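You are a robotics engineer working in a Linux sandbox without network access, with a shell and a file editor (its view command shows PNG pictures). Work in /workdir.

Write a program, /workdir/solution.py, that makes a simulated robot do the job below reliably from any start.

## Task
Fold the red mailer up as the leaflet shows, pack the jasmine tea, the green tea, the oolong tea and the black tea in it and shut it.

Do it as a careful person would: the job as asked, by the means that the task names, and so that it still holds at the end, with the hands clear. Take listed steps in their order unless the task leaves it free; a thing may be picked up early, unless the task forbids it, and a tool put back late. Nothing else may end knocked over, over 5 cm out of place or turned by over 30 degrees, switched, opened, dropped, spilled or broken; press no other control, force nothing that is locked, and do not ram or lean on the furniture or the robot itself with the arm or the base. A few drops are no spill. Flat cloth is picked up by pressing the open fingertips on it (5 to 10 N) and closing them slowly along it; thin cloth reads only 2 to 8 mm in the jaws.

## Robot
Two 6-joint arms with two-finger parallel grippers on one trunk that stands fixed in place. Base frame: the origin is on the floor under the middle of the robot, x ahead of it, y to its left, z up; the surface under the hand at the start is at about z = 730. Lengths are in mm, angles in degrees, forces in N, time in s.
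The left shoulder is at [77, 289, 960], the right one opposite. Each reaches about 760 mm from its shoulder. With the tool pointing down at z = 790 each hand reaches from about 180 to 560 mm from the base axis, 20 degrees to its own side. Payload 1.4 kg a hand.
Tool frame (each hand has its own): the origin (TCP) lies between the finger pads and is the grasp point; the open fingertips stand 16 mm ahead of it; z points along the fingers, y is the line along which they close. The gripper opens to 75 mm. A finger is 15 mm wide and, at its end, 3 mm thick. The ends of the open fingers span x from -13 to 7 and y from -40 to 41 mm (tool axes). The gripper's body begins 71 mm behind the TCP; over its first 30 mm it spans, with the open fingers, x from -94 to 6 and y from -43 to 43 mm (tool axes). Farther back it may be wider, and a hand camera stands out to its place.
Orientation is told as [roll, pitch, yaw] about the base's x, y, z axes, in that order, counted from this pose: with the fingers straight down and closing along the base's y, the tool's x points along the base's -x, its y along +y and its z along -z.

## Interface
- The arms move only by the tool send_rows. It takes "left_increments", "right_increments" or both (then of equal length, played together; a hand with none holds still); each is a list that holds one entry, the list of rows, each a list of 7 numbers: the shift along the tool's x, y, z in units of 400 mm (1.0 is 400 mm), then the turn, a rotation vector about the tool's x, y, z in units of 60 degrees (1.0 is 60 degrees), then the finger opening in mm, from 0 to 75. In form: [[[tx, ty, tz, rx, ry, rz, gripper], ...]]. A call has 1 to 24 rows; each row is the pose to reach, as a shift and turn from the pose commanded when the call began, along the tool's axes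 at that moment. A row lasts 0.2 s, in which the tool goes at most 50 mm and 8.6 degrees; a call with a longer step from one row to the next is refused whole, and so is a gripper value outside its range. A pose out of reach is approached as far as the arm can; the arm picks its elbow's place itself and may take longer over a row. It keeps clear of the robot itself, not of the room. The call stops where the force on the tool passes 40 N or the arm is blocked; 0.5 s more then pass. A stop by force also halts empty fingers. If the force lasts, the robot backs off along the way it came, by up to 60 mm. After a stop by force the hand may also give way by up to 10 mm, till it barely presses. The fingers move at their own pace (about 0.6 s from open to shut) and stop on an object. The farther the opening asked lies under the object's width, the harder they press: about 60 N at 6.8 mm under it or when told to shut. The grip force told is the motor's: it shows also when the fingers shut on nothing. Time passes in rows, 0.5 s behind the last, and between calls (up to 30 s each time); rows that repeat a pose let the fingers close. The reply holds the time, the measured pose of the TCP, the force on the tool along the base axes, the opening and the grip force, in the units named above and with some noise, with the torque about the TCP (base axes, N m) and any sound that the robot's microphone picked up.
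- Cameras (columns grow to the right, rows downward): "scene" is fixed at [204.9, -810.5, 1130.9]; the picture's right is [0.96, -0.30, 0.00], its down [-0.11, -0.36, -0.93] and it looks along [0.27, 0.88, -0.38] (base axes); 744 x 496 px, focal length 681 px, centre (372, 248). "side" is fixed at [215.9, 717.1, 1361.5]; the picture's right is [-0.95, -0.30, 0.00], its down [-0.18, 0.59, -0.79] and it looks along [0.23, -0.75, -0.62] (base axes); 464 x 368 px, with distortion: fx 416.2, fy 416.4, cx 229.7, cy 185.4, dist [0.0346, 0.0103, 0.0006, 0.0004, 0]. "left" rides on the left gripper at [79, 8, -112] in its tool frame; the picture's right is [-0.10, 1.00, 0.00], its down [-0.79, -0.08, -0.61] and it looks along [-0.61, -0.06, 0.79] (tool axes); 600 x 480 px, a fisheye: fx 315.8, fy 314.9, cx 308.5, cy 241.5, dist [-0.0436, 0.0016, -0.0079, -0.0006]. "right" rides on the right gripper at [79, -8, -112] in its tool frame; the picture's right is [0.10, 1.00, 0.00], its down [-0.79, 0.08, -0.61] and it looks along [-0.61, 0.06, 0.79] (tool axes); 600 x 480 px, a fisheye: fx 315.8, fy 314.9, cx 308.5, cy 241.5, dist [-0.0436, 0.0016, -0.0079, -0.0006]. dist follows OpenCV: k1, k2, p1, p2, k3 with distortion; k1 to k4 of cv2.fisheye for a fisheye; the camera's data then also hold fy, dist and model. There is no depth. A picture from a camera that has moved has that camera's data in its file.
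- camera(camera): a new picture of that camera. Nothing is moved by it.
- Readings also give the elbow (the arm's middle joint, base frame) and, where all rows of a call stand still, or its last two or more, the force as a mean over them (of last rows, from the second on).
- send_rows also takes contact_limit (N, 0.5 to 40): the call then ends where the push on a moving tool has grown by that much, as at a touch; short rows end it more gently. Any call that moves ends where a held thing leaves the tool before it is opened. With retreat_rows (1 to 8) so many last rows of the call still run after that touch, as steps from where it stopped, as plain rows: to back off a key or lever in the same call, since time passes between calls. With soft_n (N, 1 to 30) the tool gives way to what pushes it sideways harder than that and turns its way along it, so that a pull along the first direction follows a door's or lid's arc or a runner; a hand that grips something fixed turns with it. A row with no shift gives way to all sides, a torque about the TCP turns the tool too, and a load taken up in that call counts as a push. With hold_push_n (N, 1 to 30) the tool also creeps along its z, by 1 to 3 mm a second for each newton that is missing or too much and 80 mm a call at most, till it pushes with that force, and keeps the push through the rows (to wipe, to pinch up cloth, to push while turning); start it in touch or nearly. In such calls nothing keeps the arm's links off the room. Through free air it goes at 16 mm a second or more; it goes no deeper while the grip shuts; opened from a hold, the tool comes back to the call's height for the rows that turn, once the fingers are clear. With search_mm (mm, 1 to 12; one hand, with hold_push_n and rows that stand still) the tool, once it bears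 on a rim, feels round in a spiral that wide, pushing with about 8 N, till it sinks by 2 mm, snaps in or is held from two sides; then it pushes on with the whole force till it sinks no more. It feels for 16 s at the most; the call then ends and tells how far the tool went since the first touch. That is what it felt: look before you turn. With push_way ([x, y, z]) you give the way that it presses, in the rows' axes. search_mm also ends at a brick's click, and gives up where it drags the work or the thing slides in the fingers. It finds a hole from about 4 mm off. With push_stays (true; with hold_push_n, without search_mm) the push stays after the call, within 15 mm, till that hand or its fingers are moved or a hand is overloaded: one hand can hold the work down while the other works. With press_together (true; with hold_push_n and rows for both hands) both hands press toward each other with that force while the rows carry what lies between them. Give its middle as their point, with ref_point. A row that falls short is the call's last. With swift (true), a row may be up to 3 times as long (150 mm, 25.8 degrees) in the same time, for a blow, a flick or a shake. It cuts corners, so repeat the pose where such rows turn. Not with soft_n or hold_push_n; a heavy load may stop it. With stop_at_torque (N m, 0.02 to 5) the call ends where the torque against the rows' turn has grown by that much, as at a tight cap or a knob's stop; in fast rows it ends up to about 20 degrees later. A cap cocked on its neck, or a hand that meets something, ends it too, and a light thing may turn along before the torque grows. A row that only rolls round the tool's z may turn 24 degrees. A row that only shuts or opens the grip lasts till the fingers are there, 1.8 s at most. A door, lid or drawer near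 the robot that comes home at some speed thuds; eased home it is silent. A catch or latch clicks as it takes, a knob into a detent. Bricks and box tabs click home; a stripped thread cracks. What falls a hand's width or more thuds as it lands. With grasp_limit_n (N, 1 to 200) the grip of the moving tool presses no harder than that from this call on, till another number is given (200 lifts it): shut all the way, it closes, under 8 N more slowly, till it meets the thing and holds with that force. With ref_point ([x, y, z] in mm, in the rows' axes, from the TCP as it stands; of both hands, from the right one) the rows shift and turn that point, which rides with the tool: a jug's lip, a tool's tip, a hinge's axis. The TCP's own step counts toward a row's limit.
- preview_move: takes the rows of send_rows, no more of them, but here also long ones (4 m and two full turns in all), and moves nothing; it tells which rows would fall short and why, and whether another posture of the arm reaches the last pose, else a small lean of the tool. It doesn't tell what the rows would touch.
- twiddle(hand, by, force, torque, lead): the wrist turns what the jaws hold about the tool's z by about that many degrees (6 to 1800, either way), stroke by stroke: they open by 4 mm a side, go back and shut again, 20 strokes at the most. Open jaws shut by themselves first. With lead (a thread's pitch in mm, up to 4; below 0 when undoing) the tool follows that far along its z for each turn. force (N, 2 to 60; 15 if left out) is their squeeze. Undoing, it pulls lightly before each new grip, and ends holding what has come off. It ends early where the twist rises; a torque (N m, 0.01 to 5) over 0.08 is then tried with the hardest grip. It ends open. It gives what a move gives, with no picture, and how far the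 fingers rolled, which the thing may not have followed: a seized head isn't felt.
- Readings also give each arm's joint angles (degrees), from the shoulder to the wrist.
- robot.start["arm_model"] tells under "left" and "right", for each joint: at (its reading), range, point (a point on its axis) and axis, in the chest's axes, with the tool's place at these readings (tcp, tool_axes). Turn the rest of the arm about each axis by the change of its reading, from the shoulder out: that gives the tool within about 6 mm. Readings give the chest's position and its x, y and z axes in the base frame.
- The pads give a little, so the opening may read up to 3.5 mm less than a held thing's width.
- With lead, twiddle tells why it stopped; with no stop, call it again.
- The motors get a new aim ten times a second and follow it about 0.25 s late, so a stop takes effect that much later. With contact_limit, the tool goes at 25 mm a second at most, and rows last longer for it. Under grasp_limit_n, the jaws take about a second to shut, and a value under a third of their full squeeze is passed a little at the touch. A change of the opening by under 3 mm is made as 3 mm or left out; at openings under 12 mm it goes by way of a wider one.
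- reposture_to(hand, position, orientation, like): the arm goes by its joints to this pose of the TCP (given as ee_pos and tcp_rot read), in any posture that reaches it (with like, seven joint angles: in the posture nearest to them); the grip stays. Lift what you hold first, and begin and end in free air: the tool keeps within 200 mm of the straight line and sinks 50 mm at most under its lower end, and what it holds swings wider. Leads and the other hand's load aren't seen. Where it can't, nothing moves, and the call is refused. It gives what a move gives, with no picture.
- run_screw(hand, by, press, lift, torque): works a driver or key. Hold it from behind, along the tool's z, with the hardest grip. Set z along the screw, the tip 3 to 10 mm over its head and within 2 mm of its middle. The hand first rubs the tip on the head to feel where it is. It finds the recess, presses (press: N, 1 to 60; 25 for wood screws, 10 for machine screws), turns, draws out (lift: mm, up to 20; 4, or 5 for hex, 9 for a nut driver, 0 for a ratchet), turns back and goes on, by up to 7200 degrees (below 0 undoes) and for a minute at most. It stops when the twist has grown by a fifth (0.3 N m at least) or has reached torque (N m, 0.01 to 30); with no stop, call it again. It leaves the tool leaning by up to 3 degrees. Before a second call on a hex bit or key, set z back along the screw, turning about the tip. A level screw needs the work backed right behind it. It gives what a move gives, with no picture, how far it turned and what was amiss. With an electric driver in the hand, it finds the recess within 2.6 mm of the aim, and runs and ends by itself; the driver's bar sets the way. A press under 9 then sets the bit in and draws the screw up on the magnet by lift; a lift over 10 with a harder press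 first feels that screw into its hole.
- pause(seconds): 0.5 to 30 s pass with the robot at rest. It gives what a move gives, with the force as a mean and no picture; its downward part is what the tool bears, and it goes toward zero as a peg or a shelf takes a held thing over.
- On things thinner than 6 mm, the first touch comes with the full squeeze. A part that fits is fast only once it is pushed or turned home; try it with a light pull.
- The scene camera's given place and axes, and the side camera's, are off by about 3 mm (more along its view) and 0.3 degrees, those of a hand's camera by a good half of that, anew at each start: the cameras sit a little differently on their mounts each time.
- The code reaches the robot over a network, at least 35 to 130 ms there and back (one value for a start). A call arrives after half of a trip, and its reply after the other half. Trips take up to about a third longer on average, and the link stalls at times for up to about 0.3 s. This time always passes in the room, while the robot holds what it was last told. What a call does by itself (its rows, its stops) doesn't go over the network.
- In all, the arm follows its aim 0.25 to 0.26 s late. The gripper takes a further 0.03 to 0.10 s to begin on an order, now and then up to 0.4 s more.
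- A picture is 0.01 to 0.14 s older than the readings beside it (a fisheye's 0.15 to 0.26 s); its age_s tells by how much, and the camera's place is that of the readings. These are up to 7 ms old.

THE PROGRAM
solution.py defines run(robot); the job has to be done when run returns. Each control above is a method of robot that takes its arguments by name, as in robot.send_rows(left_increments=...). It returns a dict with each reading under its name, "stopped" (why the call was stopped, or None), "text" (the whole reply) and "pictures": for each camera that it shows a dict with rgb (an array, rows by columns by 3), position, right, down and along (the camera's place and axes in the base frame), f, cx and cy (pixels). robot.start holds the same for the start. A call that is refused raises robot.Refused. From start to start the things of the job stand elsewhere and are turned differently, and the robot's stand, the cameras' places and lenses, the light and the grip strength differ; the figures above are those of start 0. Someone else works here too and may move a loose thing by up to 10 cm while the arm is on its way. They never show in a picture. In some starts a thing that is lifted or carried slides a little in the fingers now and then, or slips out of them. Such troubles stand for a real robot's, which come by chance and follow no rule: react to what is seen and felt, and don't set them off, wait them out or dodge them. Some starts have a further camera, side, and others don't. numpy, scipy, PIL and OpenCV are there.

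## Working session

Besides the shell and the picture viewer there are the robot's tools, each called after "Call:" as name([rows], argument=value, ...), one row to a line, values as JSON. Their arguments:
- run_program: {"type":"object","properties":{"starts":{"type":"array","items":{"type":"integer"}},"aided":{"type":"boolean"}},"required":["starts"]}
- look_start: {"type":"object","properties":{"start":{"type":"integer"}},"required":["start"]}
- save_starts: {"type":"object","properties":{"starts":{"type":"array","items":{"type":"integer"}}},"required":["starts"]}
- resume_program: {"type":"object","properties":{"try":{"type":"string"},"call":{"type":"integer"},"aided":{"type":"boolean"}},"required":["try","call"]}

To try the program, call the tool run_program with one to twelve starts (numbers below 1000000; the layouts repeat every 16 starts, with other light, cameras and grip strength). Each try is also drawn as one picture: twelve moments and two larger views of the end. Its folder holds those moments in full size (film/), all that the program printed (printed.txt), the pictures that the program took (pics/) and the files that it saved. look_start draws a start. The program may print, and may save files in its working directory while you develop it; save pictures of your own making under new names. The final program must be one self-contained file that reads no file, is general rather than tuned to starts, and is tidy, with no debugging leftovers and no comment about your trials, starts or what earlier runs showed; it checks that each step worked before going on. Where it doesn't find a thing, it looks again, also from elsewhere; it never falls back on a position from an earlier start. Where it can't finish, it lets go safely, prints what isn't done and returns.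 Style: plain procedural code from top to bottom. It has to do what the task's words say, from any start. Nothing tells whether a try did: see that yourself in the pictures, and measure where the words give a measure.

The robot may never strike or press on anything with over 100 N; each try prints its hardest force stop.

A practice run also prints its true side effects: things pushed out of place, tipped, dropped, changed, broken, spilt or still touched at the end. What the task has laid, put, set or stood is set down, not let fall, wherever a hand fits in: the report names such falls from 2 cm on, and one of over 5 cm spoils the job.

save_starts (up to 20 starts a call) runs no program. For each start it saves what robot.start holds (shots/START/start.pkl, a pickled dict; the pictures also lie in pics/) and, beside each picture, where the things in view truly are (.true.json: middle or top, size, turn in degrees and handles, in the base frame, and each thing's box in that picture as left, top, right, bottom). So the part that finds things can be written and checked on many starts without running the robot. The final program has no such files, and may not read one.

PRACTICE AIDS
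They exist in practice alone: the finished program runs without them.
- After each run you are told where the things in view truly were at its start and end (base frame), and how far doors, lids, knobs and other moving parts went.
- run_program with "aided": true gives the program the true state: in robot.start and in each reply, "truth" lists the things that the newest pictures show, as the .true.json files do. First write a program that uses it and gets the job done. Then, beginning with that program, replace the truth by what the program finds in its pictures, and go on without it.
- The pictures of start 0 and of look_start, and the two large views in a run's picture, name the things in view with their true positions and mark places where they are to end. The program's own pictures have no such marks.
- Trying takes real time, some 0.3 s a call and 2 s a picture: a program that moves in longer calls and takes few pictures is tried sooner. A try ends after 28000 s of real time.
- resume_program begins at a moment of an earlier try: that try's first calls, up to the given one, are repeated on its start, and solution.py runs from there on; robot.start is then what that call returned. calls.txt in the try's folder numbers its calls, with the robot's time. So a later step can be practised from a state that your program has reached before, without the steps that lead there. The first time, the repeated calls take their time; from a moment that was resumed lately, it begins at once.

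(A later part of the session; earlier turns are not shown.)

Call:
run_program(starts=[40,41,42,43,44,45,46,47,48,49,50,51], aided=true)

```text
start 40: the program ran to its end; ended at 1333 s after 881 calls; force stops 0; side effects: none; picture: runs/121_start40/film.png
truly, at the start (base frame, mm): red mailer middle [325.0, 32.0, 731.0], turned -118.0 degrees; jasmine tea middle [497.0, 277.0, 740.0], turned 107.0 degrees; red mailer inside top [328.0, 30.0, 732.0], turned -118.0 degrees; green tea middle [315.0, -230.0, 740.0], turned 30.0 degrees; oolong tea middle [270.0, 315.0, 740.0], turned -53.0 degrees; black tea middle [414.0, -290.0, 740.0], turned -119.0 degrees; red mailer right back ear middle [345.0, -108.0, 731.0], turned to 0.0 degrees (shut 90.0, open 0.0); red mailer right outer wall middle [267.0, -75.0, 731.0], turned to -0.0 degrees (shut 90.0, open 0.0); red mailer right wall top middle [252.0, -103.0, 731.0], turned to 0.0 degrees (shut 90.0, open 0.0); red mailer right inner wall middle [237.0, -131.0, 731.0], turned to 0.0 degrees (shut 90.0, open 0.0); red mailer back wall middle [400.0, -8.0, 731.0], turned to -0.0 degrees (shut 90.0, open 0.0); red mailer right lid wing middle [426.0, -140.0, 731.0], turned to 0.0 degrees (shut 90.0, open 0.0); red mailer right front ear middle [197.0, -28.0, 731.0], turned to -0.0 degrees (shut 90.0, open 0.0); red mailer lid middle [474.0, -48.0, 731.0], turned to -0.0 degrees (shut 90.0, open 0.0); red mailer front wall middle [250.0, 73.0, 731.0], turned to 0.0 degrees (shut 90.0, open 0.0); red mailer left front ear middle [305.0, 172.0, 731.0], turned to -0.0 degrees (shut 90.0, open 0.0)
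truly, at the end (base frame, mm): red mailer middle [374.0, 11.0, 731.0], turned -98.0 degrees; jasmine tea middle [374.0, 42.0, 742.0], turned 81.0 degrees; green tea middle [367.0, -22.0, 742.0], turned -100.0 degrees; oolong tea middle [379.0, 41.0, 762.0], turned -99.0 degrees; black tea middle [365.0, -21.0, 762.0], turned -99.0 degrees; red mailer left lid wing middle [382.0, 91.0, 805.0], turned to 94.8 degrees (shut 90.0, open 0.0); red mailer right lid wing middle [359.0, -71.0, 805.0], turned to 89.0 degrees (shut 90.0, open 0.0); red mailer left wall top middle [387.0, 99.0, 790.0], turned to 88.3 degrees (shut 90.0, open 0.0); red mailer right wall top middle [361.0, -78.0, 790.0], turned to 85.8 degrees (shut 90.0, open 0.0); red mailer tuck flap middle [318.0, 19.0, 840.0], turned to 68.2 degrees (shut 90.0, open 0.0); red mailer left outer wall middle [387.0, 102.0, 761.0], turned to 89.5 degrees (shut 90.0, open 0.0); red mailer right outer wall middle [360.0, -81.0, 761.0], turned to 89.6 degrees (shut 90.0, open 0.0); red mailer right inner wall middle [361.0, -75.0, 761.0], turned to 93.5 degrees (shut 90.0, open 0.0); red mailer lid middle [384.0, 9.0, 822.0], turned to 52.9 degrees (shut 90.0, open 0.0); red mailer front wall middle [319.0, 19.0, 760.0], turned to 90.8 degrees (shut 90.0, open 0.0)
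truly, parts that move: red mailer right back ear turns from 90 (shut) to 0 (open) degrees: 0 at the start, -9.2 to 171.5 on the way, 89.5 at the end; red mailer right outer wall turns from 90 (shut) to 0 (open) degrees: -0 at the start, -3.5 to 90.4 on the way, 89.6 at the end; red mailer right wall top turns from 90 (shut) to 0 (open) degrees: 0 at the start, -2 to 90.2 on the way, 85.8 at the end; red mailer right inner wall turns from 90 (shut) to 0 (open) degrees: 0 at the start, 0 to 131.6 on the way, 93.5 at the end; red mailer back wall turns from 90 (shut) to 0 (open) degrees: -0 at the start, -0.1 to 91.3 on the way, 91.3 at the end; red mailer right lid wing turns from 90 (shut) to 0 (open) degrees: 0 at the start, -0.6 to 165.9 on the way, 89 at the end; red mailer right front ear turns from 90 (shut) to 0 (open) degrees: -0 at the start, -73.8 to 168.9 on the way, 89.5 at the end; red mailer lid turns from 90 (shut) to 0 (open) degrees: -0 at the start, -6.5 to 86.8 on the way, 52.9 at the end
66 TROUBLE the move ended early: stopped in row 15 (right hand): the held thing left the tool; the commanded pose is now the measured one [('make_room', 
697 TROUBLE the move ended early: stopped in row 24 (left hand): the arm was blocked; the commanded pose is now the measured one [('fold_flaps', 1882), ('
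702 TROUBLE the move ended early: stopped in row 15 (left hand): the arm was blocked; the commanded pose is now the measured one [('stand_clear', 1978), (
799 TROUBLE the crease of the lid stands at only 38 degrees [('shut', 1948), ('require', 1044)]
825 TROUBLE the crease of the lid stands at only 50 degrees [('shut', 1948), ('require', 1044)]
851 TROUBLE the crease of the lid stands at only 53 degrees [('shut', 1948), ('require', 1044)]
Stopped because the crease of the lid stands at only 54 degrees. Not done: shut the lid.

start 41: the program ran to its end; ended at 1077 s after 735 calls; force stops 1, the hardest at 50 N; side effects: none; picture: runs/121_start41/film.png
truly, at the start (base frame, mm): red mailer middle [412.0, -80.0, 731.0], turned -87.0 degrees; jasmine tea middle [514.0, 211.0, 740.0], turned 100.0 degrees; red mailer inside top [416.0, -80.0, 732.0], turned -87.0 degrees; green tea middle [384.0, -367.0, 740.0], turned -18.0 degrees; oolong tea middle [308.0, 197.0, 740.0], turned -148.0 degrees; black tea middle [532.0, -325.0, 740.0], turned 164.0 degrees; red mailer left front ear middle [322.0, 30.0, 731.0], turned to -0.0 degrees (shut 90.0, open 0.0); red mailer left wall top middle [404.0, 74.0, 731.0], turned to 0.0 degrees (shut 90.0, open 0.0); red mailer left inner wall middle [402.0, 105.0, 731.0], turned to 0.0 degrees (shut 90.0, open 0.0); red mailer left outer wall middle [406.0, 42.0, 731.0], turned to -0.0 degrees (shut 90.0, open 0.0); red mailer front wall middle [327.0, -84.0, 731.0], turned to 0.0 degrees (shut 90.0, open 0.0); red mailer left back ear middle [490.0, 38.0, 731.0], turned to 0.0 degrees (shut 90.0, open 0.0); red mailer right inner wall middle [422.0, -265.0, 731.0], turned to 0.0 degrees (shut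 90.0, open 0.0); red mailer back wall middle [497.0, -75.0, 731.0], turned to -0.0 degrees (shut 90.0, open 0.0); red mailer right front ear middle [334.0, -198.0, 731.0], turned to -0.0 degrees (shut 90.0, open 0.0); red mailer right wall top middle [420.0, -233.0, 731.0], turned to 0.0 degrees (shut 90.0, open 0.0)
truly, at the end (base frame, mm): red mailer right wall top middle [383.0, -82.0, 790.0], turned to 85.7 degrees (shut 90.0, open 0.0); red mailer left wall top middle [408.0, 95.0, 790.0], turned to 86.7 degrees (shut 90.0, open 0.0); red mailer right outer wall middle [383.0, -85.0, 761.0], turned to 89.5 degrees (shut 90.0, open 0.0); red mailer right lid wing middle [384.0, -75.0, 766.0], turned to 90.0 degrees (shut 90.0, open 0.0); red mailer left outer wall middle [408.0, 98.0, 761.0], turned to 89.5 degrees (shut 90.0, open 0.0); red mailer right inner wall middle [384.0, -79.0, 761.0], turned to 93.6 degrees (shut 90.0, open 0.0); red mailer left lid wing middle [407.0, 86.0, 766.0], turned to 93.7 degrees (shut 90.0, open 0.0); red mailer left inner wall middle [408.0, 92.0, 761.0], turned to 92.6 degrees (shut 90.0, open 0.0); red mailer lid middle [396.0, 6.0, 788.0], turned to 91.0 degrees (shut 90.0, open 0.0); red mailer front wall middle [339.0, 14.0, 760.0], turned to 89.1 degrees (shut 90.0, open 0.0); red mailer tuck flap middle [342.0, 14.0, 759.0], turned to 88.7 degrees (shut 90.0, open 0.0)
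truly, parts that move: red mailer left front ear turns from 90 (shut) to 0 (open) degrees: -0 at the start, -66.5 to 168.9 on the way, 89.5 at the end; red mailer left wall top turns from 90 (shut) to 0 (open) degrees: 0 at the start, -1.5 to 90.7 on the way, 86.7 at the end; red mailer left inner wall turns from 90 (shut) to 0 (open) degrees: 0 at the start, 0 to 139.9 on the way, 92.6 at the end; red mailer left outer wall turns from 90 (shut) to 0 (open) degrees: -0 at the start, -2.9 to 90.5 on the way, 89.5 at the end; red mailer front wall turns from 90 (shut) to 0 (open) degrees: 0 at the start, 0 to 164.6 on the way, 89.1 at the end; red mailer left back ear turns from 90 (shut) to 0 (open) degrees: 0 at the start, -1.1 to 157.8 on the way, 89.5 at the end; red mailer right inner wall turns from 90 (shut) to 0 (open) degrees: 0 at the start, 0 to 136.9 on the way, 93.6 at the end; red mailer back wall turns from 90 (shut) to 0 (open) degrees: -0 at the start, -1.5 to 91.3 on the way, 91.3 at the end
The mailer is folded, packed and shut.

start 42: the program ran to its end; ended at 483 s after 328 calls; force stops 0; side effects: none; picture: runs/121_start42/film.png
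truly, at the start (base frame, mm): red mailer middle [429.0, -10.0, 731.0], turned -104.0 degrees; jasmine tea middle [498.0, 382.0, 740.0], turned -92.0 degrees; red mailer inside top [433.0, -11.0, 732.0], turned -104.0 degrees; green tea middle [570.0, -277.0, 740.0], turned -25.0 degrees; oolong tea middle [486.0, 298.0, 740.0], turned -105.0 degrees; black tea middle [475.0, -250.0, 740.0], turned 130.0 degrees; red mailer right front ear middle [320.0, -100.0, 731.0], turned to -0.0 degrees (shut 90.0, open 0.0); red mailer front wall middle [347.0, 11.0, 731.0], turned to 0.0 degrees (shut 90.0, open 0.0); red mailer right outer wall middle [399.0, -128.0, 731.0], turned to -0.0 degrees (shut 90.0, open 0.0); red mailer right wall top middle [391.0, -159.0, 731.0], turned to 0.0 degrees (shut 90.0, open 0.0); red mailer right inner wall middle [384.0, -190.0, 731.0], turned to 0.0 degrees (shut 90.0, open 0.0); red mailer right back ear middle [483.0, -141.0, 731.0], turned to 0.0 degrees (shut 90.0, open 0.0); red mailer back wall middle [512.0, -31.0, 731.0], turned to -0.0 degrees (shut 90.0, open 0.0); red mailer left front ear middle [376.0, 121.0, 731.0], turned to -0.0 degrees (shut 90.0, open 0.0); red mailer left outer wall middle [459.0, 108.0, 731.0], turned to -0.0 degrees (shut 90.0, open 0.0); red mailer right lid wing middle [569.0, -153.0, 731.0], turned to 0.0 degrees (shut 90.0, open 0.0)
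truly, at the end (base frame, mm): red mailer middle [402.0, -15.0, 731.0], turned -72.0 degrees; jasmine tea middle [498.0, 382.0, 740.0], turned -92.0 degrees; red mailer inside top [406.0, -13.0, 733.0], turned -72.0 degrees; green tea middle [570.0, -277.0, 740.0], turned -25.0 degrees; oolong tea middle [576.0, 296.0, 740.0], turned -90.0 degrees; black tea middle [475.0, -250.0, 740.0], turned 130.0 degrees; red mailer left inner wall middle [348.0, 149.0, 756.0], turned to 56.5 degrees (shut 90.0, open 0.0); red mailer right front ear middle [359.0, -149.0, 732.0], turned to 1.3 degrees (shut 90.0, open 0.0); red mailer right inner wall middle [457.0, -177.0, 756.0], turned to 58.2 degrees (shut 90.0, open 0.0); red mailer left wall top middle [354.0, 131.0, 732.0], turned to -0.3 degrees (shut 90.0, open 0.0); red mailer left lid wing middle [516.0, 129.0, 793.0], turned to 33.0 degrees (shut 90.0, open 0.0); red mailer left outer wall middle [364.0, 101.0, 731.0], turned to 0.3 degrees (shut 90.0, open 0.0); red mailer left back ear middle [443.0, 119.0, 744.0], turned to 0.2 degrees (shut 90.0, open 0.0); red mailer right wall top middle [451.0, -160.0, 731.0], turned to -0.3 degrees (shut 90.0, open 0.0); red mailer right outer wall middle [441.0, -130.0, 731.0], turned to 0.0 degrees (shut 90.0, open 0.0); red mailer left front ear middle [287.0, 67.0, 732.0], turned to 0.2 degrees (shut 90.0, open 0.0)
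truly, parts that move: red mailer right front ear turns from 90 (shut) to 0 (open) degrees: -0 at the start, -0 to 2.6 on the way, 1.3 at the end; red mailer front wall turns from 90 (shut) to 0 (open) degrees: 0 at the start, 0 to 1.2 on the way, 0.8 at the end; red mailer right outer wall turns from 90 (shut) to 0 (open) degrees: -0 at the start, -2.7 to 3.3 on the way, 0 at the end; red mailer right wall top turns from 90 (shut) to 0 (open) degrees: 0 at the start, -0.9 to 12.7 on the way, -0.3 at the end; red mailer right inner wall turns from 90 (shut) to 0 (open) degrees: 0 at the start, 0 to 121.4 on the way, 58.2 at the end; red mailer right back ear turns from 90 (shut) to 0 (open) degrees: 0 at the start, 0 to 1.4 on the way, 1.4 at the end; red mailer back wall turns from 90 (shut) to 0 (open) degrees: -0 at the start, -0.6 to 46.8 on the way, 26.3 at the end; red mailer left front ear turns from 90 (shut) to 0 (open) degrees: -0 at the start, -0 to 0.2 on the way, 0.2 at the end
185 TROUBLE the left hand has lost the left wing [('raise_back', 1612), ('regrip', 1230)]
223 TROUBLE the left hand has missed the left wing [('raise_back', 1608), ('take', 1195)]
271 TROUBLE the left hand has lost the left wing [('raise_back', 1612), ('regrip', 1230)]
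Stopped because the left hand has lost the left wing. Not done: raise the back wall, raise the front wall, fold the left ears, fold the right ears, roll in the left wall, roll in the right wall, pack the jasmine tea, pack the green tea, pack the oolong tea, pack the black tea, fold the flaps of the lid, fold the last wing, shut the lid.

start 43: the program ran to its end; ended at 1334 s after 859 calls; force stops 0; side effects: none; picture: runs/121_start43/film.png
truly, at the start (base frame, mm): red mailer middle [363.0, -151.0, 731.0], turned -67.0 degrees; jasmine tea middle [445.0, 68.0, 740.0], turned 155.0 degrees; red mailer inside top [367.0, -149.0, 732.0], turned -67.0 degrees; green tea middle [374.0, -422.0, 740.0], turned -23.0 degrees; oolong tea middle [433.0, 241.0, 740.0], turned 141.0 degrees; black tea middle [242.0, -378.0, 740.0], turned 160.0 degrees; red mailer left inner wall middle [292.0, 20.0, 731.0], turned to 0.0 degrees (shut 90.0, open 0.0); red mailer left wall top middle [304.0, -9.0, 731.0], turned to 0.0 degrees (shut 90.0, open 0.0); red mailer left outer wall middle [316.0, -39.0, 731.0], turned to -0.0 degrees (shut 90.0, open 0.0); red mailer right front ear middle [329.0, -288.0, 731.0], turned to -0.0 degrees (shut 90.0, open 0.0); red mailer left front ear middle [241.0, -78.0, 731.0], turned to -0.0 degrees (shut 90.0, open 0.0); red mailer front wall middle [284.0, -184.0, 731.0], turned to 0.0 degrees (shut 90.0, open 0.0); red mailer left back ear middle [396.0, -13.0, 731.0], turned to 0.0 degrees (shut 90.0, open 0.0); red mailer right outer wall middle [410.0, -263.0, 731.0], turned to -0.0 degrees (shut 90.0, open 0.0); red mailer right wall top middle [422.0, -293.0, 731.0], turned to 0.0 degrees (shut 90.0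, open 0.0); red mailer right inner wall middle [434.0, -322.0, 731.0], turned to 0.0 degrees (shut 90.0, open 0.0)
truly, at the end (base frame, mm): red mailer left wall top middle [413.0, 91.0, 790.0], turned to 88.0 degrees (shut 90.0, open 0.0); red mailer right wall top middle [393.0, -87.0, 790.0], turned to 86.4 degrees (shut 90.0, open 0.0); red mailer left outer wall middle [413.0, 94.0, 761.0], turned to 89.5 degrees (shut 90.0, open 0.0); red mailer left lid wing middle [411.0, 82.0, 767.0], turned to 95.4 degrees (shut 90.0, open 0.0); red mailer right outer wall middle [393.0, -89.0, 761.0], turned to 89.5 degrees (shut 90.0, open 0.0); red mailer right lid wing middle [393.0, -78.0, 767.0], turned to 92.8 degrees (shut 90.0, open 0.0); red mailer left inner wall middle [413.0, 88.0, 761.0], turned to 91.2 degrees (shut 90.0, open 0.0); red mailer right inner wall middle [394.0, -83.0, 761.0], turned to 92.9 degrees (shut 90.0, open 0.0); red mailer lid middle [403.0, 2.0, 788.0], turned to 90.1 degrees (shut 90.0, open 0.0); red mailer tuck flap middle [349.0, 8.0, 761.0], turned to 89.5 degrees (shut 90.0, open 0.0); red mailer front wall middle [347.0, 9.0, 760.0], turned to 89.1 degrees (shut 90.0, open 0.0); red mailer back wall middle [458.0, -4.0, 761.0], turned to 91.2 degrees (shut 90.0, open 0.0)
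truly, parts that move: red mailer left inner wall turns from 90 (shut) to 0 (open) degrees: 0 at the start, -0.2 to 131.6 on the way, 91.2 at the end; red mailer left wall top turns from 90 (shut) to 0 (open) degrees: 0 at the start, -0.8 to 93.9 on the way, 88 at the end; red mailer left outer wall turns from 90 (shut) to 0 (open) degrees: -0 at the start, -1.2 to 90.5 on the way, 89.5 at the end; red mailer right front ear turns from 90 (shut) to 0 (open) degrees: -0 at the start, -50.4 to 168.5 on the way, 89.5 at the end; red mailer left front ear turns from 90 (shut) to 0 (open) degrees: -0 at the start, -50.4 to 170.6 on the way, 89.5 at the end; red mailer front wall turns from 90 (shut) to 0 (open) degrees: 0 at the start, 0 to 159.8 on the way, 89.1 at the end; red mailer left back ear turns from 90 (shut) to 0 (open) degrees: 0 at the start, -1.3 to 159.1 on the way, 89.5 at the end; red mailer right outer wall turns from 90 (shut) to 0 (open) degrees: -0 at the start, -2.4 to 90.5 on the way, 89.5 at the end
222 TROUBLE the left hand has lost the left wing [('raise_back', 1612), ('regrip', 1230)]
261 TROUBLE the left hand has missed the left wing [('raise_back', 1608), ('take', 1195)]
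692 TROUBLE the right hand has missed the black tea [('pack', 1863), ('move_tea', 1374)]
The mailer is folded, packed and shut.

start 44: the program ran to its end; ended at 471 s after 319 calls; force stops 0; side effects: none; picture: runs/121_start44/film.png
truly, at the start (base frame, mm): red mailer middle [406.0, -111.0, 731.0], turned -77.0 degrees; jasmine tea middle [410.0, 177.0, 740.0], turned 101.0 degrees; red mailer inside top [409.0, -110.0, 732.0], turned -77.0 degrees; green tea middle [447.0, -388.0, 740.0], turned 134.0 degrees; oolong tea middle [583.0, 250.0, 740.0], turned -154.0 degrees; black tea middle [623.0, -278.0, 740.0], turned -139.0 degrees; red mailer left inner wall middle [364.0, 69.0, 731.0], turned to 0.0 degrees (shut 90.0, open 0.0); red mailer left wall top middle [371.0, 39.0, 731.0], turned to 0.0 degrees (shut 90.0, open 0.0); red mailer left outer wall middle [378.0, 7.0, 731.0], turned to -0.0 degrees (shut 90.0, open 0.0); red mailer left front ear middle [298.0, -19.0, 731.0], turned to -0.0 degrees (shut 90.0, open 0.0); red mailer left back ear middle [462.0, 19.0, 731.0], turned to 0.0 degrees (shut 90.0, open 0.0); red mailer front wall middle [323.0, -130.0, 731.0], turned to 0.0 degrees (shut 90.0, open 0.0); red mailer right front ear middle [349.0, -241.0, 731.0], turned to -0.0 degrees (shut 90.0, open 0.0); red mailer left lid wing middle [549.0, 28.0, 731.0], turned to 0.0 degrees (shut 90.0, open 0.0); red mailer back wall middle [489.0, -92.0, 731.0], turned to -0.0 degrees (shut 90.0, open 0.0); red mailer right outer wall middle [433.0, -230.0, 731.0], turned to -0.0 degrees (shut 90.0, open 0.0)
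truly, at the end (base frame, mm): red mailer middle [397.0, 41.0, 731.0], turned -69.0 degrees; jasmine tea middle [386.0, 333.0, 740.0], turned 96.0 degrees; red mailer inside top [400.0, 42.0, 733.0], turned -69.0 degrees; green tea middle [447.0, -388.0, 740.0], turned 134.0 degrees; oolong tea middle [595.0, 317.0, 740.0], turned -88.0 degrees; black tea middle [623.0, -278.0, 740.0], turned -139.0 degrees; red mailer left inner wall middle [334.0, 202.0, 755.0], turned to 55.9 degrees (shut 90.0, open 0.0); red mailer left lid wing middle [504.0, 186.0, 795.0], turned to 47.3 degrees (shut 90.0, open 0.0); red mailer left wall top middle [341.0, 184.0, 731.0], turned to -0.6 degrees (shut 90.0, open 0.0); red mailer left back ear middle [432.0, 176.0, 743.0], turned to -0.1 degrees (shut 90.0, open 0.0); red mailer left outer wall middle [353.0, 154.0, 731.0], turned to 0.1 degrees (shut 90.0, open 0.0); red mailer right inner wall middle [459.0, -119.0, 756.0], turned to 58.6 degrees (shut 90.0, open 0.0); red mailer left front ear middle [277.0, 117.0, 732.0], turned to 0.1 degrees (shut 90.0, open 0.0); red mailer right front ear middle [360.0, -96.0, 732.0], turned to 1.3 degrees (shut 90.0, open 0.0); red mailer right wall top middle [452.0, -103.0, 731.0], turned to -0.0 degrees (shut 90.0, open 0.0); red mailer right outer wall middle [441.0, -73.0, 731.0], turned to -0.0 degrees (shut 90.0, open 0.0)
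truly, parts that move: red mailer left inner wall turns from 90 (shut) to 0 (open) degrees: 0 at the start, 0 to 125.8 on the way, 55.9 at the end; red mailer left wall top turns from 90 (shut) to 0 (open) degrees: 0 at the start, -0.6 to 12.9 on the way, -0.6 at the end; red mailer left outer wall turns from 90 (shut) to 0 (open) degrees: -0 at the start, -0.1 to 1.6 on the way, 0.1 at the end; red mailer left front ear turns from 90 (shut) to 0 (open) degrees: -0 at the start, -0 to 0.1 on the way, 0.1 at the end; red mailer left back ear turns from 90 (shut) to 0 (open) degrees: 0 at the start, -0.1 to 0.1 on the way, -0.1 at the end; red mailer front wall turns from 90 (shut) to 0 (open) degrees: 0 at the start, 0 to 1.1 on the way, 0.7 at the end; red mailer right front ear turns from 90 (shut) to 0 (open) degrees: -0 at the start, -0 to 2.3 on the way, 1.3 at the end; red mailer left lid wing turns from 90 (shut) to 0 (open) degrees: 0 at the start, 0 to 86.5 on the way, 47.3 at the end
197 TROUBLE the left hand has lost the left wing [('raise_back', 1612), ('regrip', 1230)]
235 TROUBLE the left hand has missed the left wing [('raise_back', 1608), ('take', 1195)]
272 TROUBLE the left hand has missed the left wing [('raise_back', 1608), ('take', 1195)]
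Stopped because the left hand has missed the left wing. Not done: raise the back wall, raise the front wall, fold the left ears, fold the right ears, roll in the left wall, roll in the right wall, pack the jasmine tea, pack the green tea, pack the oolong tea, pack the black tea, fold the flaps of the lid, fold the last wing, shut the lid.

start 45: the program ran to its end; ended at 570 s after 377 calls; force stops 1, the hardest at 40 N; side effects: none; picture: runs/121_start45/film.png
truly, at the start (base frame, mm): red mailer middle [429.0, 10.0, 731.0], turned -112.0 degrees; jasmine tea middle [649.0, 160.0, 740.0], turned 169.0 degrees; red mailer inside top [433.0, 9.0, 732.0], turned -112.0 degrees; green tea middle [516.0, -367.0, 740.0], turned 104.0 degrees; oolong tea middle [552.0, 320.0, 740.0], turned -130.0 degrees; black tea middle [412.0, -253.0, 740.0], turned 44.0 degrees; red mailer right inner wall middle [360.0, -161.0, 731.0], turned to 0.0 degrees (shut 90.0, open 0.0); red mailer right wall top middle [372.0, -132.0, 731.0], turned to 0.0 degrees (shut 90.0, open 0.0); red mailer right outer wall middle [384.0, -102.0, 731.0], turned to -0.0 degrees (shut 90.0, open 0.0); red mailer right front ear middle [309.0, -64.0, 731.0], turned to -0.0 degrees (shut 90.0, open 0.0); red mailer right back ear middle [465.0, -127.0, 731.0], turned to 0.0 degrees (shut 90.0, open 0.0); red mailer left front ear middle [394.0, 147.0, 731.0], turned to -0.0 degrees (shut 90.0, open 0.0); red mailer front wall middle [350.0, 42.0, 731.0], turned to 0.0 degrees (shut 90.0, open 0.0); red mailer right lid wing middle [549.0, -150.0, 731.0], turned to 0.0 degrees (shut 90.0, open 0.0); red mailer back wall middle [509.0, -22.0, 731.0], turned to -0.0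 degrees (shut 90.0, open 0.0); red mailer left outer wall middle [475.0, 123.0, 731.0], turned to -0.0 degrees (shut 90.0, open 0.0)
truly, at the end (base frame, mm): red mailer middle [389.0, -18.0, 731.0], turned -72.0 degrees; jasmine tea middle [664.0, 229.0, 740.0], turned -102.0 degrees; red mailer inside top [392.0, -17.0, 733.0], turned -72.0 degrees; green tea middle [516.0, -367.0, 740.0], turned 104.0 degrees; oolong tea middle [552.0, 320.0, 740.0], turned -130.0 degrees; black tea middle [411.0, -275.0, 740.0], turned 90.0 degrees; red mailer left inner wall middle [334.0, 145.0, 756.0], turned to 55.7 degrees (shut 90.0, open 0.0); red mailer right front ear middle [345.0, -153.0, 732.0], turned to 1.3 degrees (shut 90.0, open 0.0); red mailer right inner wall middle [443.0, -181.0, 756.0], turned to 58.7 degrees (shut 90.0, open 0.0); red mailer left wall top middle [340.0, 127.0, 732.0], turned to -0.6 degrees (shut 90.0, open 0.0); red mailer left lid wing middle [501.0, 124.0, 797.0], turned to 37.1 degrees (shut 90.0, open 0.0); red mailer right wall top middle [437.0, -164.0, 731.0], turned to -0.4 degrees (shut 90.0, open 0.0); red mailer left outer wall middle [350.0, 97.0, 732.0], turned to 0.5 degrees (shut 90.0, open 0.0); red mailer left back ear middle [429.0, 115.0, 744.0], turned to 0.1 degrees (shut 90.0, open 0.0); red mailer right outer wall middle [427.0, -134.0, 731.0], turned to 0.0 degrees (shut 90.0, open 0.0); red mailer left front ear middle [273.0, 63.0, 732.0], turned to -0.1 degrees (shut 90.0, open 0.0)
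truly, parts that move: red mailer right inner wall turns from 90 (shut) to 0 (open) degrees: 0 at the start, 0 to 125.6 on the way, 58.7 at the end; red mailer right wall top turns from 90 (shut) to 0 (open) degrees: 0 at the start, -0.9 to 11.7 on the way, -0.4 at the end; red mailer right outer wall turns from 90 (shut) to 0 (open) degrees: -0 at the start, -3.3 to 2.8 on the way, 0 at the end; red mailer right front ear turns from 90 (shut) to 0 (open) degrees: -0 at the start, -0 to 2.5 on the way, 1.3 at the end; red mailer right back ear turns from 90 (shut) to 0 (open) degrees: 0 at the start, 0 to 1.1 on the way, 1 at the end; red mailer left front ear turns from 90 (shut) to 0 (open) degrees: -0 at the start, -0.1 to 0.1 on the way, -0.1 at the end; red mailer front wall turns from 90 (shut) to 0 (open) degrees: 0 at the start, 0 to 1.1 on the way, 0.7 at the end; red mailer right lid wing turns from 90 (shut) to 0 (open) degrees: 0 at the start, 0 to 0.5 on the way, 0.5 at the end
55 TROUBLE the move ended early: stopped in row 1 (left hand): the force on the tool passed its limit at 40 N (the readings are from after the stop); the
222 TROUBLE the left hand has lost the left wing [('raise_back', 1612), ('regrip', 1230)]
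269 TROUBLE the left hand has lost the left wing [('raise_back', 1612), ('regrip', 1230)]
318 TROUBLE the left hand has lost the left wing [('raise_back', 1612), ('regrip', 1230)]
Stopped because the left hand has lost the left wing. Not done: raise the back wall, raise the front wall, fold the left ears, fold the right ears, roll in the left wall, roll in the right wall, pack the jasmine tea, pack the green tea, pack the oolong tea, pack the black tea, fold the flaps of the lid, fold the last wing, shut the lid.

start 46: the program ran to its end; ended at 1174 s after 792 calls; force stops 0; side effects: none; picture: runs/121_start46/film.png
truly, at the start (base frame, mm): red mailer middle [336.0, -97.0, 731.0], turned -118.0 degrees; jasmine tea middle [309.0, 151.0, 740.0], turned 2.0 degrees; red mailer inside top [340.0, -99.0, 732.0], turned -118.0 degrees; green tea middle [289.0, -415.0, 740.0], turned 135.0 degrees; oolong tea middle [525.0, 167.0, 740.0], turned 132.0 degrees; black tea middle [527.0, -395.0, 740.0], turned 7.0 degrees; red mailer left front ear middle [315.0, 43.0, 731.0], turned to -0.0 degrees (shut 90.0, open 0.0); red mailer front wall middle [261.0, -58.0, 731.0], turned to 0.0 degrees (shut 90.0, open 0.0); red mailer left outer wall middle [393.0, 10.0, 731.0], turned to -0.0 degrees (shut 90.0, open 0.0); red mailer left wall top middle [408.0, 39.0, 731.0], turned to 0.0 degrees (shut 90.0, open 0.0); red mailer left inner wall middle [423.0, 66.0, 731.0], turned to 0.0 degrees (shut 90.0, open 0.0); red mailer right back ear middle [358.0, -237.0, 731.0], turned to 0.0 degrees (shut 90.0, open 0.0); red mailer right outer wall middle [280.0, -205.0, 731.0], turned to -0.0 degrees (shut 90.0, open 0.0); red mailer right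 wall top middle [265.0, -233.0, 731.0], turned to 0.0 degrees (shut 90.0, open 0.0); red mailer right inner wall middle [250.0, -261.0, 731.0], turned to 0.0 degrees (shut 90.0, open 0.0); red mailer right front ear middle [209.0, -159.0, 731.0], turned to -0.0 degrees (shut 90.0, open 0.0)
truly, at the end (base frame, mm): red mailer left wall top middle [405.0, 96.0, 790.0], turned to 82.4 degrees (shut 90.0, open 0.0); red mailer right wall top middle [383.0, -82.0, 790.0], turned to 86.7 degrees (shut 90.0, open 0.0); red mailer left outer wall middle [405.0, 99.0, 761.0], turned to 89.6 degrees (shut 90.0, open 0.0); red mailer left lid wing middle [403.0, 87.0, 766.0], turned to 94.0 degrees (shut 90.0, open 0.0); red mailer left inner wall middle [404.0, 93.0, 762.0], turned to 96.9 degrees (shut 90.0, open 0.0); red mailer right outer wall middle [382.0, -85.0, 761.0], turned to 89.5 degrees (shut 90.0, open 0.0); red mailer right lid wing middle [383.0, -75.0, 766.0], turned to 90.0 degrees (shut 90.0, open 0.0); red mailer right inner wall middle [383.0, -78.0, 761.0], turned to 92.6 degrees (shut 90.0, open 0.0); red mailer lid middle [394.0, 7.0, 788.0], turned to 90.8 degrees (shut 90.0, open 0.0); red mailer front wall middle [337.0, 14.0, 760.0], turned to 89.1 degrees (shut 90.0, open 0.0); red mailer tuck flap middle [340.0, 14.0, 760.0], turned to 88.8 degrees (shut 90.0, open 0.0); red mailer back wall middle [449.0, 0.0, 761.0], turned to 91.3 degrees (shut 90.0, open 0.0)
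truly, parts that move: red mailer left front ear turns from 90 (shut) to 0 (open) degrees: -0 at the start, -50.6 to 164.3 on the way, 89.5 at the end; red mailer front wall turns from 90 (shut) to 0 (open) degrees: 0 at the start, 0 to 159.8 on the way, 89.1 at the end; red mailer left outer wall turns from 90 (shut) to 0 (open) degrees: -0 at the start, -5.1 to 90.5 on the way, 89.6 at the end; red mailer left wall top turns from 90 (shut) to 0 (open) degrees: 0 at the start, -1.3 to 85.7 on the way, 82.4 at the end; red mailer left inner wall turns from 90 (shut) to 0 (open) degrees: 0 at the start, 0 to 138.5 on the way, 96.9 at the end; red mailer right back ear turns from 90 (shut) to 0 (open) degrees: 0 at the start, -7.8 to 170 on the way, 89.5 at the end; red mailer right outer wall turns from 90 (shut) to 0 (open) degrees: -0 at the start, -2.3 to 90.5 on the way, 89.5 at the end; red mailer right wall top turns from 90 (shut) to 0 (open) degrees: 0 at the start, -2.2 to 90.4 on the way, 86.7 at the end
70 TROUBLE the left hand has missed the oolong tea [('make_room', 1447), ('move_tea', 1374)]
The mailer is folded, packed and shut.

start 47: the program ran to its end; ended at 948 s after 629 calls; force stops 2, the hardest at 40 N; side effects: none; picture: runs/121_start47/film.png
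truly, at the start (base frame, mm): red mailer middle [349.0, -144.0, 731.0], turned -117.0 degrees; jasmine tea middle [367.0, 148.0, 740.0], turned 84.0 degrees; red mailer inside top [353.0, -146.0, 732.0], turned -117.0 degrees; green tea middle [434.0, -366.0, 740.0], turned -111.0 degrees; oolong tea middle [268.0, 123.0, 740.0], turned -10.0 degrees; black tea middle [623.0, -372.0, 740.0], turned 25.0 degrees; red mailer right inner wall middle [266.0, -310.0, 731.0], turned to 0.0 degrees (shut 90.0, open 0.0); red mailer right wall top middle [280.0, -282.0, 731.0], turned to 0.0 degrees (shut 90.0, open 0.0); red mailer left front ear middle [325.0, -5.0, 731.0], turned to -0.0 degrees (shut 90.0, open 0.0); red mailer right outer wall middle [295.0, -253.0, 731.0], turned to -0.0 degrees (shut 90.0, open 0.0); red mailer right back ear middle [373.0, -284.0, 731.0], turned to 0.0 degrees (shut 90.0, open 0.0); red mailer front wall middle [273.0, -106.0, 731.0], turned to 0.0 degrees (shut 90.0, open 0.0); red mailer right front ear middle [223.0, -209.0, 731.0], turned to -0.0 degrees (shut 90.0, open 0.0); red mailer left outer wall middle [403.0, -36.0, 731.0], turned to -0.0 degrees (shut 90.0, open 0.0); red mailer right lid wing middle [455.0, -314.0, 731.0], turned to 0.0 degrees (shut 90.0, open 0.0); red mailer left wall top middle [418.0, -7.0, 731.0], turned to 0.0 degrees (shut 90.0, open 0.0)
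truly, at the end (base frame, mm): red mailer middle [398.0, -18.0, 731.0], turned -92.0 degrees; jasmine tea middle [382.0, 200.0, 740.0], turned 90.0 degrees; red mailer inside top [402.0, -18.0, 732.0], turned -92.0 degrees; green tea middle [426.0, -399.0, 740.0], turned -90.0 degrees; oolong tea middle [475.0, 367.0, 740.0], turned 100.0 degrees; black tea middle [623.0, -372.0, 740.0], turned 25.0 degrees; red mailer right lid wing middle [451.0, -124.0, 846.0], turned to 0.3 degrees (shut 90.0, open 0.0); red mailer left lid wing middle [453.0, 83.0, 846.0], turned to 12.2 degrees (shut 90.0, open 0.0); red mailer right wall top middle [395.0, -108.0, 790.0], turned to 87.6 degrees (shut 90.0, open 0.0); red mailer tuck flap middle [456.0, -20.0, 925.0], turned to -0.2 degrees (shut 90.0, open 0.0); red mailer right outer wall middle [395.0, -111.0, 761.0], turned to 89.5 degrees (shut 90.0, open 0.0); red mailer left wall top middle [401.0, 71.0, 790.0], turned to 88.3 degrees (shut 90.0, open 0.0); red mailer right inner wall middle [395.0, -104.0, 761.0], turned to 91.7 degrees (shut 90.0, open 0.0); red mailer lid middle [455.0, -20.0, 845.0], turned to -1.2 degrees (shut 90.0, open 0.0); red mailer left outer wall middle [401.0, 74.0, 761.0], turned to 89.5 degrees (shut 90.0, open 0.0); red mailer left inner wall middle [401.0, 68.0, 761.0], turned to 91.0 degrees (shut 90.0, open 0.0)
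truly, parts that move: red mailer right inner wall turns from 90 (shut) to 0 (open) degrees: 0 at the start, 0 to 136.3 on the way, 91.7 at the end; red mailer right wall top turns from 90 (shut) to 0 (open) degrees: 0 at the start, -2.1 to 90.7 on the way, 87.6 at the end; red mailer left front ear turns from 90 (shut) to 0 (open) degrees: -0 at the start, -52.3 to 171.9 on the way, 89.5 at the end; red mailer right outer wall turns from 90 (shut) to 0 (open) degrees: -0 at the start, -5.1 to 90.5 on the way, 89.5 at the end; red mailer right back ear turns from 90 (shut) to 0 (open) degrees: 0 at the start, -8 to 171.4 on the way, 89.5 at the end; red mailer front wall turns from 90 (shut) to 0 (open) degrees: 0 at the start, 0 to 160.2 on the way, 90.4 at the end; red mailer right front ear turns from 90 (shut) to 0 (open) degrees: -0 at the start, -52.3 to 169.3 on the way, 89.5 at the end; red mailer left outer wall turns from 90 (shut) to 0 (open) degrees: -0 at the start, -2.1 to 90.4 on the way, 89.5 at the end
557 TROUBLE the move ended early: stopped in row 2 (left hand): the force on the tool passed its limit at 40 N (the readings are from after the stop); the
611 TROUBLE the jasmine tea is out of reach [('pack', 1864), ('move_tea', 1363)]
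615 TROUBLE the hands would meet [('stand_clear', 1978), ('park', 984), ('travel', 575), ('follow', 505), ('play', 494)]
Stopped because the hands would meet. Not done: pack the jasmine tea, pack the green tea, pack the oolong tea, pack the black tea, fold the flaps of the lid, fold the last wing, shut the lid.

start 48: the program ran to its end; ended at 1190 s after 803 calls; force stops 0; side effects: none; picture: runs/121_start48/film.png
truly, at the start (base frame, mm): red mailer middle [413.0, -2.0, 731.0], turned -88.0 degrees; jasmine tea middle [325.0, 313.0, 740.0], turned -120.0 degrees; red mailer inside top [417.0, -2.0, 732.0], turned -88.0 degrees; green tea middle [300.0, -216.0, 740.0], turned 145.0 degrees; oolong tea middle [523.0, 220.0, 740.0], turned 164.0 degrees; black tea middle [454.0, -304.0, 740.0], turned 18.0 degrees; red mailer left outer wall middle [408.0, 119.0, 731.0], turned to -0.0 degrees (shut 90.0, open 0.0); red mailer left wall top middle [407.0, 151.0, 731.0], turned to 0.0 degrees (shut 90.0, open 0.0); red mailer left front ear middle [325.0, 109.0, 731.0], turned to -0.0 degrees (shut 90.0, open 0.0); red mailer left inner wall middle [406.0, 183.0, 731.0], turned to 0.0 degrees (shut 90.0, open 0.0); red mailer left back ear middle [493.0, 115.0, 731.0], turned to 0.0 degrees (shut 90.0, open 0.0); red mailer right front ear middle [333.0, -119.0, 731.0], turned to -0.0 degrees (shut 90.0, open 0.0); red mailer front wall middle [328.0, -5.0, 731.0], turned to 0.0 degrees (shut 90.0, open 0.0); red mailer right outer wall middle [418.0, -123.0, 731.0], turned to -0.0 degrees (shut 90.0, open 0.0); red mailer right wall top middle [419.0, -155.0, 731.0], turned to 0.0 degrees (shut 90.0, open 0.0); red mailer right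 inner wall middle [420.0, -187.0, 731.0], turned to 0.0 degrees (shut 90.0, open 0.0)
truly, at the end (base frame, mm): red mailer right wall top middle [384.0, -83.0, 790.0], turned to 84.7 degrees (shut 90.0, open 0.0); red mailer left wall top middle [405.0, 95.0, 790.0], turned to 88.3 degrees (shut 90.0, open 0.0); red mailer right outer wall middle [384.0, -86.0, 761.0], turned to 89.6 degrees (shut 90.0, open 0.0); red mailer left outer wall middle [405.0, 98.0, 761.0], turned to 89.5 degrees (shut 90.0, open 0.0); red mailer right lid wing middle [385.0, -75.0, 766.0], turned to 92.2 degrees (shut 90.0, open 0.0); red mailer left lid wing middle [403.0, 86.0, 766.0], turned to 95.0 degrees (shut 90.0, open 0.0); red mailer right inner wall middle [385.0, -80.0, 762.0], turned to 94.6 degrees (shut 90.0, open 0.0); red mailer left inner wall middle [404.0, 91.0, 761.0], turned to 91.0 degrees (shut 90.0, open 0.0); red mailer lid middle [394.0, 6.0, 788.0], turned to 91.0 degrees (shut 90.0, open 0.0); red mailer front wall middle [338.0, 12.0, 760.0], turned to 89.1 degrees (shut 90.0, open 0.0); red mailer tuck flap middle [341.0, 12.0, 759.0], turned to 88.7 degrees (shut 90.0, open 0.0); red mailer back wall middle [450.0, 0.0, 761.0], turned to 91.3 degrees (shut 90.0, open 0.0)
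truly, parts that move: red mailer left outer wall turns from 90 (shut) to 0 (open) degrees: -0 at the start, -3.8 to 90.5 on the way, 89.5 at the end; red mailer left wall top turns from 90 (shut) to 0 (open) degrees: 0 at the start, -1.8 to 90.7 on the way, 88.3 at the end; red mailer left front ear turns from 90 (shut) to 0 (open) degrees: -0 at the start, -58.7 to 166.2 on the way, 89.5 at the end; red mailer left inner wall turns from 90 (shut) to 0 (open) degrees: 0 at the start, 0 to 137.7 on the way, 91 at the end; red mailer left back ear turns from 90 (shut) to 0 (open) degrees: 0 at the start, -1.1 to 162.1 on the way, 89.5 at the end; red mailer right front ear turns from 90 (shut) to 0 (open) degrees: -0 at the start, -58.7 to 167.8 on the way, 89.5 at the end; red mailer front wall turns from 90 (shut) to 0 (open) degrees: 0 at the start, 0 to 162.4 on the way, 89.1 at the end; red mailer right outer wall turns from 90 (shut) to 0 (open) degrees: -0 at the start, -2.8 to 90.5 on the way, 89.6 at the end
148 TROUBLE the crease of the right inner stands at only 20 degrees [('curl_sides', 2012), ('curl_side', 1563), ('wrench', 1090), ('require', 1044)]
The mailer is folded, packed and shut.

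start 49: the program ran to its end; ended at 996 s after 679 calls; force stops 0; side effects: none; picture: runs/121_start49/film.png
truly, at the start (base frame, mm): red mailer middle [333.0, -17.0, 731.0], turned -107.0 degrees; jasmine tea middle [250.0, 349.0, 740.0], turned -163.0 degrees; red mailer inside top [337.0, -19.0, 732.0], turned -107.0 degrees; green tea middle [354.0, -274.0, 740.0], turned 140.0 degrees; oolong tea middle [361.0, 295.0, 740.0], turned -147.0 degrees; black tea middle [464.0, -277.0, 740.0], turned -173.0 degrees; red mailer left front ear middle [286.0, 116.0, 731.0], turned to -0.0 degrees (shut 90.0, open 0.0); red mailer left outer wall middle [369.0, 99.0, 731.0], turned to -0.0 degrees (shut 90.0, open 0.0); red mailer left wall top middle [378.0, 130.0, 731.0], turned to 0.0 degrees (shut 90.0, open 0.0); red mailer left inner wall middle [387.0, 160.0, 731.0], turned to 0.0 degrees (shut 90.0, open 0.0); red mailer front wall middle [252.0, 7.0, 731.0], turned to 0.0 degrees (shut 90.0, open 0.0); red mailer left back ear middle [447.0, 67.0, 731.0], turned to 0.0 degrees (shut 90.0, open 0.0); red mailer right front ear middle [220.0, -102.0, 731.0], turned to -0.0 degrees (shut 90.0, open 0.0); red mailer right outer wall middle [298.0, -134.0, 731.0], turned to -0.0 degrees (shut 90.0, open 0.0); red mailer right wall top middle [289.0, -164.0, 731.0], turned to 0.0 degrees (shut 90.0, open 0.0); red mailer right inner wall middle [280.0, -195.0, 731.0], turned to 0.0 degrees (shut 90.0, open 0.0)
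truly, at the end (base frame, mm): red mailer middle [409.0, -30.0, 731.0], turned -77.0 degrees; jasmine tea middle [250.0, 349.0, 740.0], turned -163.0 degrees; red mailer inside top [412.0, -29.0, 732.0], turned -77.0 degrees; green tea middle [357.0, -285.0, 740.0], turned 91.0 degrees; oolong tea middle [368.0, 342.0, 740.0], turned -81.0 degrees; black tea middle [464.0, -277.0, 740.0], turned -173.0 degrees; red mailer right lid wing middle [476.0, -110.0, 848.0], turned to 61.0 degrees (shut 90.0, open 0.0); red mailer left lid wing middle [447.0, 84.0, 846.0], turned to 15.0 degrees (shut 90.0, open 0.0); red mailer right inner wall middle [438.0, -164.0, 778.0], turned to 92.8 degrees (shut 90.0, open 0.0); red mailer right front ear middle [398.0, -125.0, 759.0], turned to 87.4 degrees (shut 90.0, open 0.0); red mailer tuck flap middle [486.0, -13.0, 924.0], turned to 0.2 degrees (shut 90.0, open 0.0); red mailer right wall top middle [441.0, -176.0, 752.0], turned to 9.1 degrees (shut 90.0, open 0.0); red mailer left wall top middle [389.0, 57.0, 790.0], turned to 83.6 degrees (shut 90.0, open 0.0); red mailer right outer wall middle [435.0, -147.0, 741.0], turned to 19.6 degrees (shut 90.0, open 0.0); red mailer right back ear middle [460.0, -109.0, 760.0], turned to 91.1 degrees (shut 90.0, open 0.0); red mailer lid middle [474.0, -15.0, 844.0], turned to -6.0 degrees (shut 90.0, open 0.0)
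truly, parts that move: red mailer left front ear turns from 90 (shut) to 0 (open) degrees: -0 at the start, -53.5 to 168.1 on the way, 89.5 at the end; red mailer left outer wall turns from 90 (shut) to 0 (open) degrees: -0 at the start, -2 to 90.5 on the way, 89.6 at the end; red mailer left wall top turns from 90 (shut) to 0 (open) degrees: 0 at the start, -1.5 to 93.3 on the way, 83.6 at the end; red mailer left inner wall turns from 90 (shut) to 0 (open) degrees: 0 at the start, 0 to 137.4 on the way, 96.6 at the end; red mailer front wall turns from 90 (shut) to 0 (open) degrees: 0 at the start, 0 to 160.8 on the way, 90.9 at the end; red mailer left back ear turns from 90 (shut) to 0 (open) degrees: 0 at the start, -1.1 to 158.7 on the way, 89.6 at the end; red mailer right front ear turns from 90 (shut) to 0 (open) degrees: -0 at the start, -53.5 to 162.6 on the way, 87.4 at the end; red mailer right outer wall turns from 90 (shut) to 0 (open) degrees: -0 at the start, -3.6 to 78.4 on the way, 19.6 at the end
382 TROUBLE the move ended early: stopped in row 3 (right hand): the arm was blocked; the commanded pose is now the measured one [('left_wall', 1789), ('t
563 TROUBLE the right wall is not between the jaws [('right_wall', 1819), ('latch', 1742), ('flatten', 1723)]
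597 TROUBLE the hands would meet [('right_wall', 1816), ('roll_side', 1689), ('raise_side', 1676), ('take', 1188), ('approach', 1032), ('travel', 575), ('
633 TROUBLE the hands would meet [('right_wall', 1816), ('roll_side', 1689), ('raise_side', 1676), ('take', 1188), ('approach', 1032), ('travel', 575), ('
Stopped because the hands would meet. Not done: roll in the right wall, pack the jasmine tea, pack the green tea, pack the oolong tea, pack the black tea, fold the flaps of the lid, fold the last wing, shut the lid.

start 50: the program ran to its end; ended at 496 s after 325 calls; force stops 0; side effects: none; picture: runs/121_start50/film.png
truly, at the start (base frame, mm): red mailer middle [425.0, -145.0, 731.0], turned -68.0 degrees; jasmine tea middle [581.0, 240.0, 740.0], turned -18.0 degrees; red mailer inside top [429.0, -144.0, 732.0], turned -68.0 degrees; green tea middle [445.0, -438.0, 740.0], turned 117.0 degrees; oolong tea middle [480.0, 175.0, 740.0], turned -55.0 degrees; black tea middle [657.0, -346.0, 740.0], turned 92.0 degrees; red mailer front wall middle [346.0, -178.0, 731.0], turned to 0.0 degrees (shut 90.0, open 0.0); red mailer left inner wall middle [355.0, 26.0, 731.0], turned to 0.0 degrees (shut 90.0, open 0.0); red mailer right front ear middle [391.0, -283.0, 731.0], turned to -0.0 degrees (shut 90.0, open 0.0); red mailer left wall top middle [367.0, -3.0, 731.0], turned to 0.0 degrees (shut 90.0, open 0.0); red mailer left outer wall middle [379.0, -33.0, 731.0], turned to -0.0 degrees (shut 90.0, open 0.0); red mailer right outer wall middle [471.0, -258.0, 731.0], turned to -0.0 degrees (shut 90.0, open 0.0); red mailer left front ear middle [304.0, -72.0, 731.0], turned to -0.0 degrees (shut 90.0, open 0.0);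 red mailer right wall top middle [484.0, -287.0, 731.0], turned to 0.0 degrees (shut 90.0, open 0.0); red mailer left back ear middle [460.0, -8.0, 731.0], turned to 0.0 degrees (shut 90.0, open 0.0); red mailer right inner wall middle [496.0, -317.0, 731.0], turned to 0.0 degrees (shut 90.0, open 0.0)
truly, at the end (base frame, mm): red mailer middle [385.0, 41.0, 731.0], turned -70.0 degrees; jasmine tea middle [590.0, 289.0, 740.0], turned -91.0 degrees; red mailer inside top [389.0, 42.0, 733.0], turned -70.0 degrees; green tea middle [445.0, -438.0, 740.0], turned 117.0 degrees; oolong tea middle [409.0, 350.0, 740.0], turned -82.0 degrees; black tea middle [657.0, -346.0, 740.0], turned 92.0 degrees; red mailer left inner wall middle [325.0, 202.0, 755.0], turned to 56.4 degrees (shut 90.0, open 0.0); red mailer left lid wing middle [493.0, 184.0, 796.0], turned to 48.0 degrees (shut 90.0, open 0.0); red mailer left wall top middle [331.0, 184.0, 731.0], turned to -0.5 degrees (shut 90.0, open 0.0); red mailer left back ear middle [421.0, 176.0, 743.0], turned to -0.2 degrees (shut 90.0, open 0.0); red mailer left outer wall middle [342.0, 154.0, 731.0], turned to 0.0 degrees (shut 90.0, open 0.0); red mailer right inner wall middle [445.0, -120.0, 755.0], turned to 57.4 degrees (shut 90.0, open 0.0); red mailer left front ear middle [266.0, 118.0, 731.0], turned to -0.1 degrees (shut 90.0, open 0.0); red mailer right front ear middle [346.0, -96.0, 732.0], turned to 1.3 degrees (shut 90.0, open 0.0); red mailer right wall top middle [439.0, -103.0, 731.0], turned to -0.1 degrees (shut 90.0, open 0.0); red mailer lid middle [533.0, 96.0, 781.0], turned to 1.9 degrees (shut 90.0, open 0.0)
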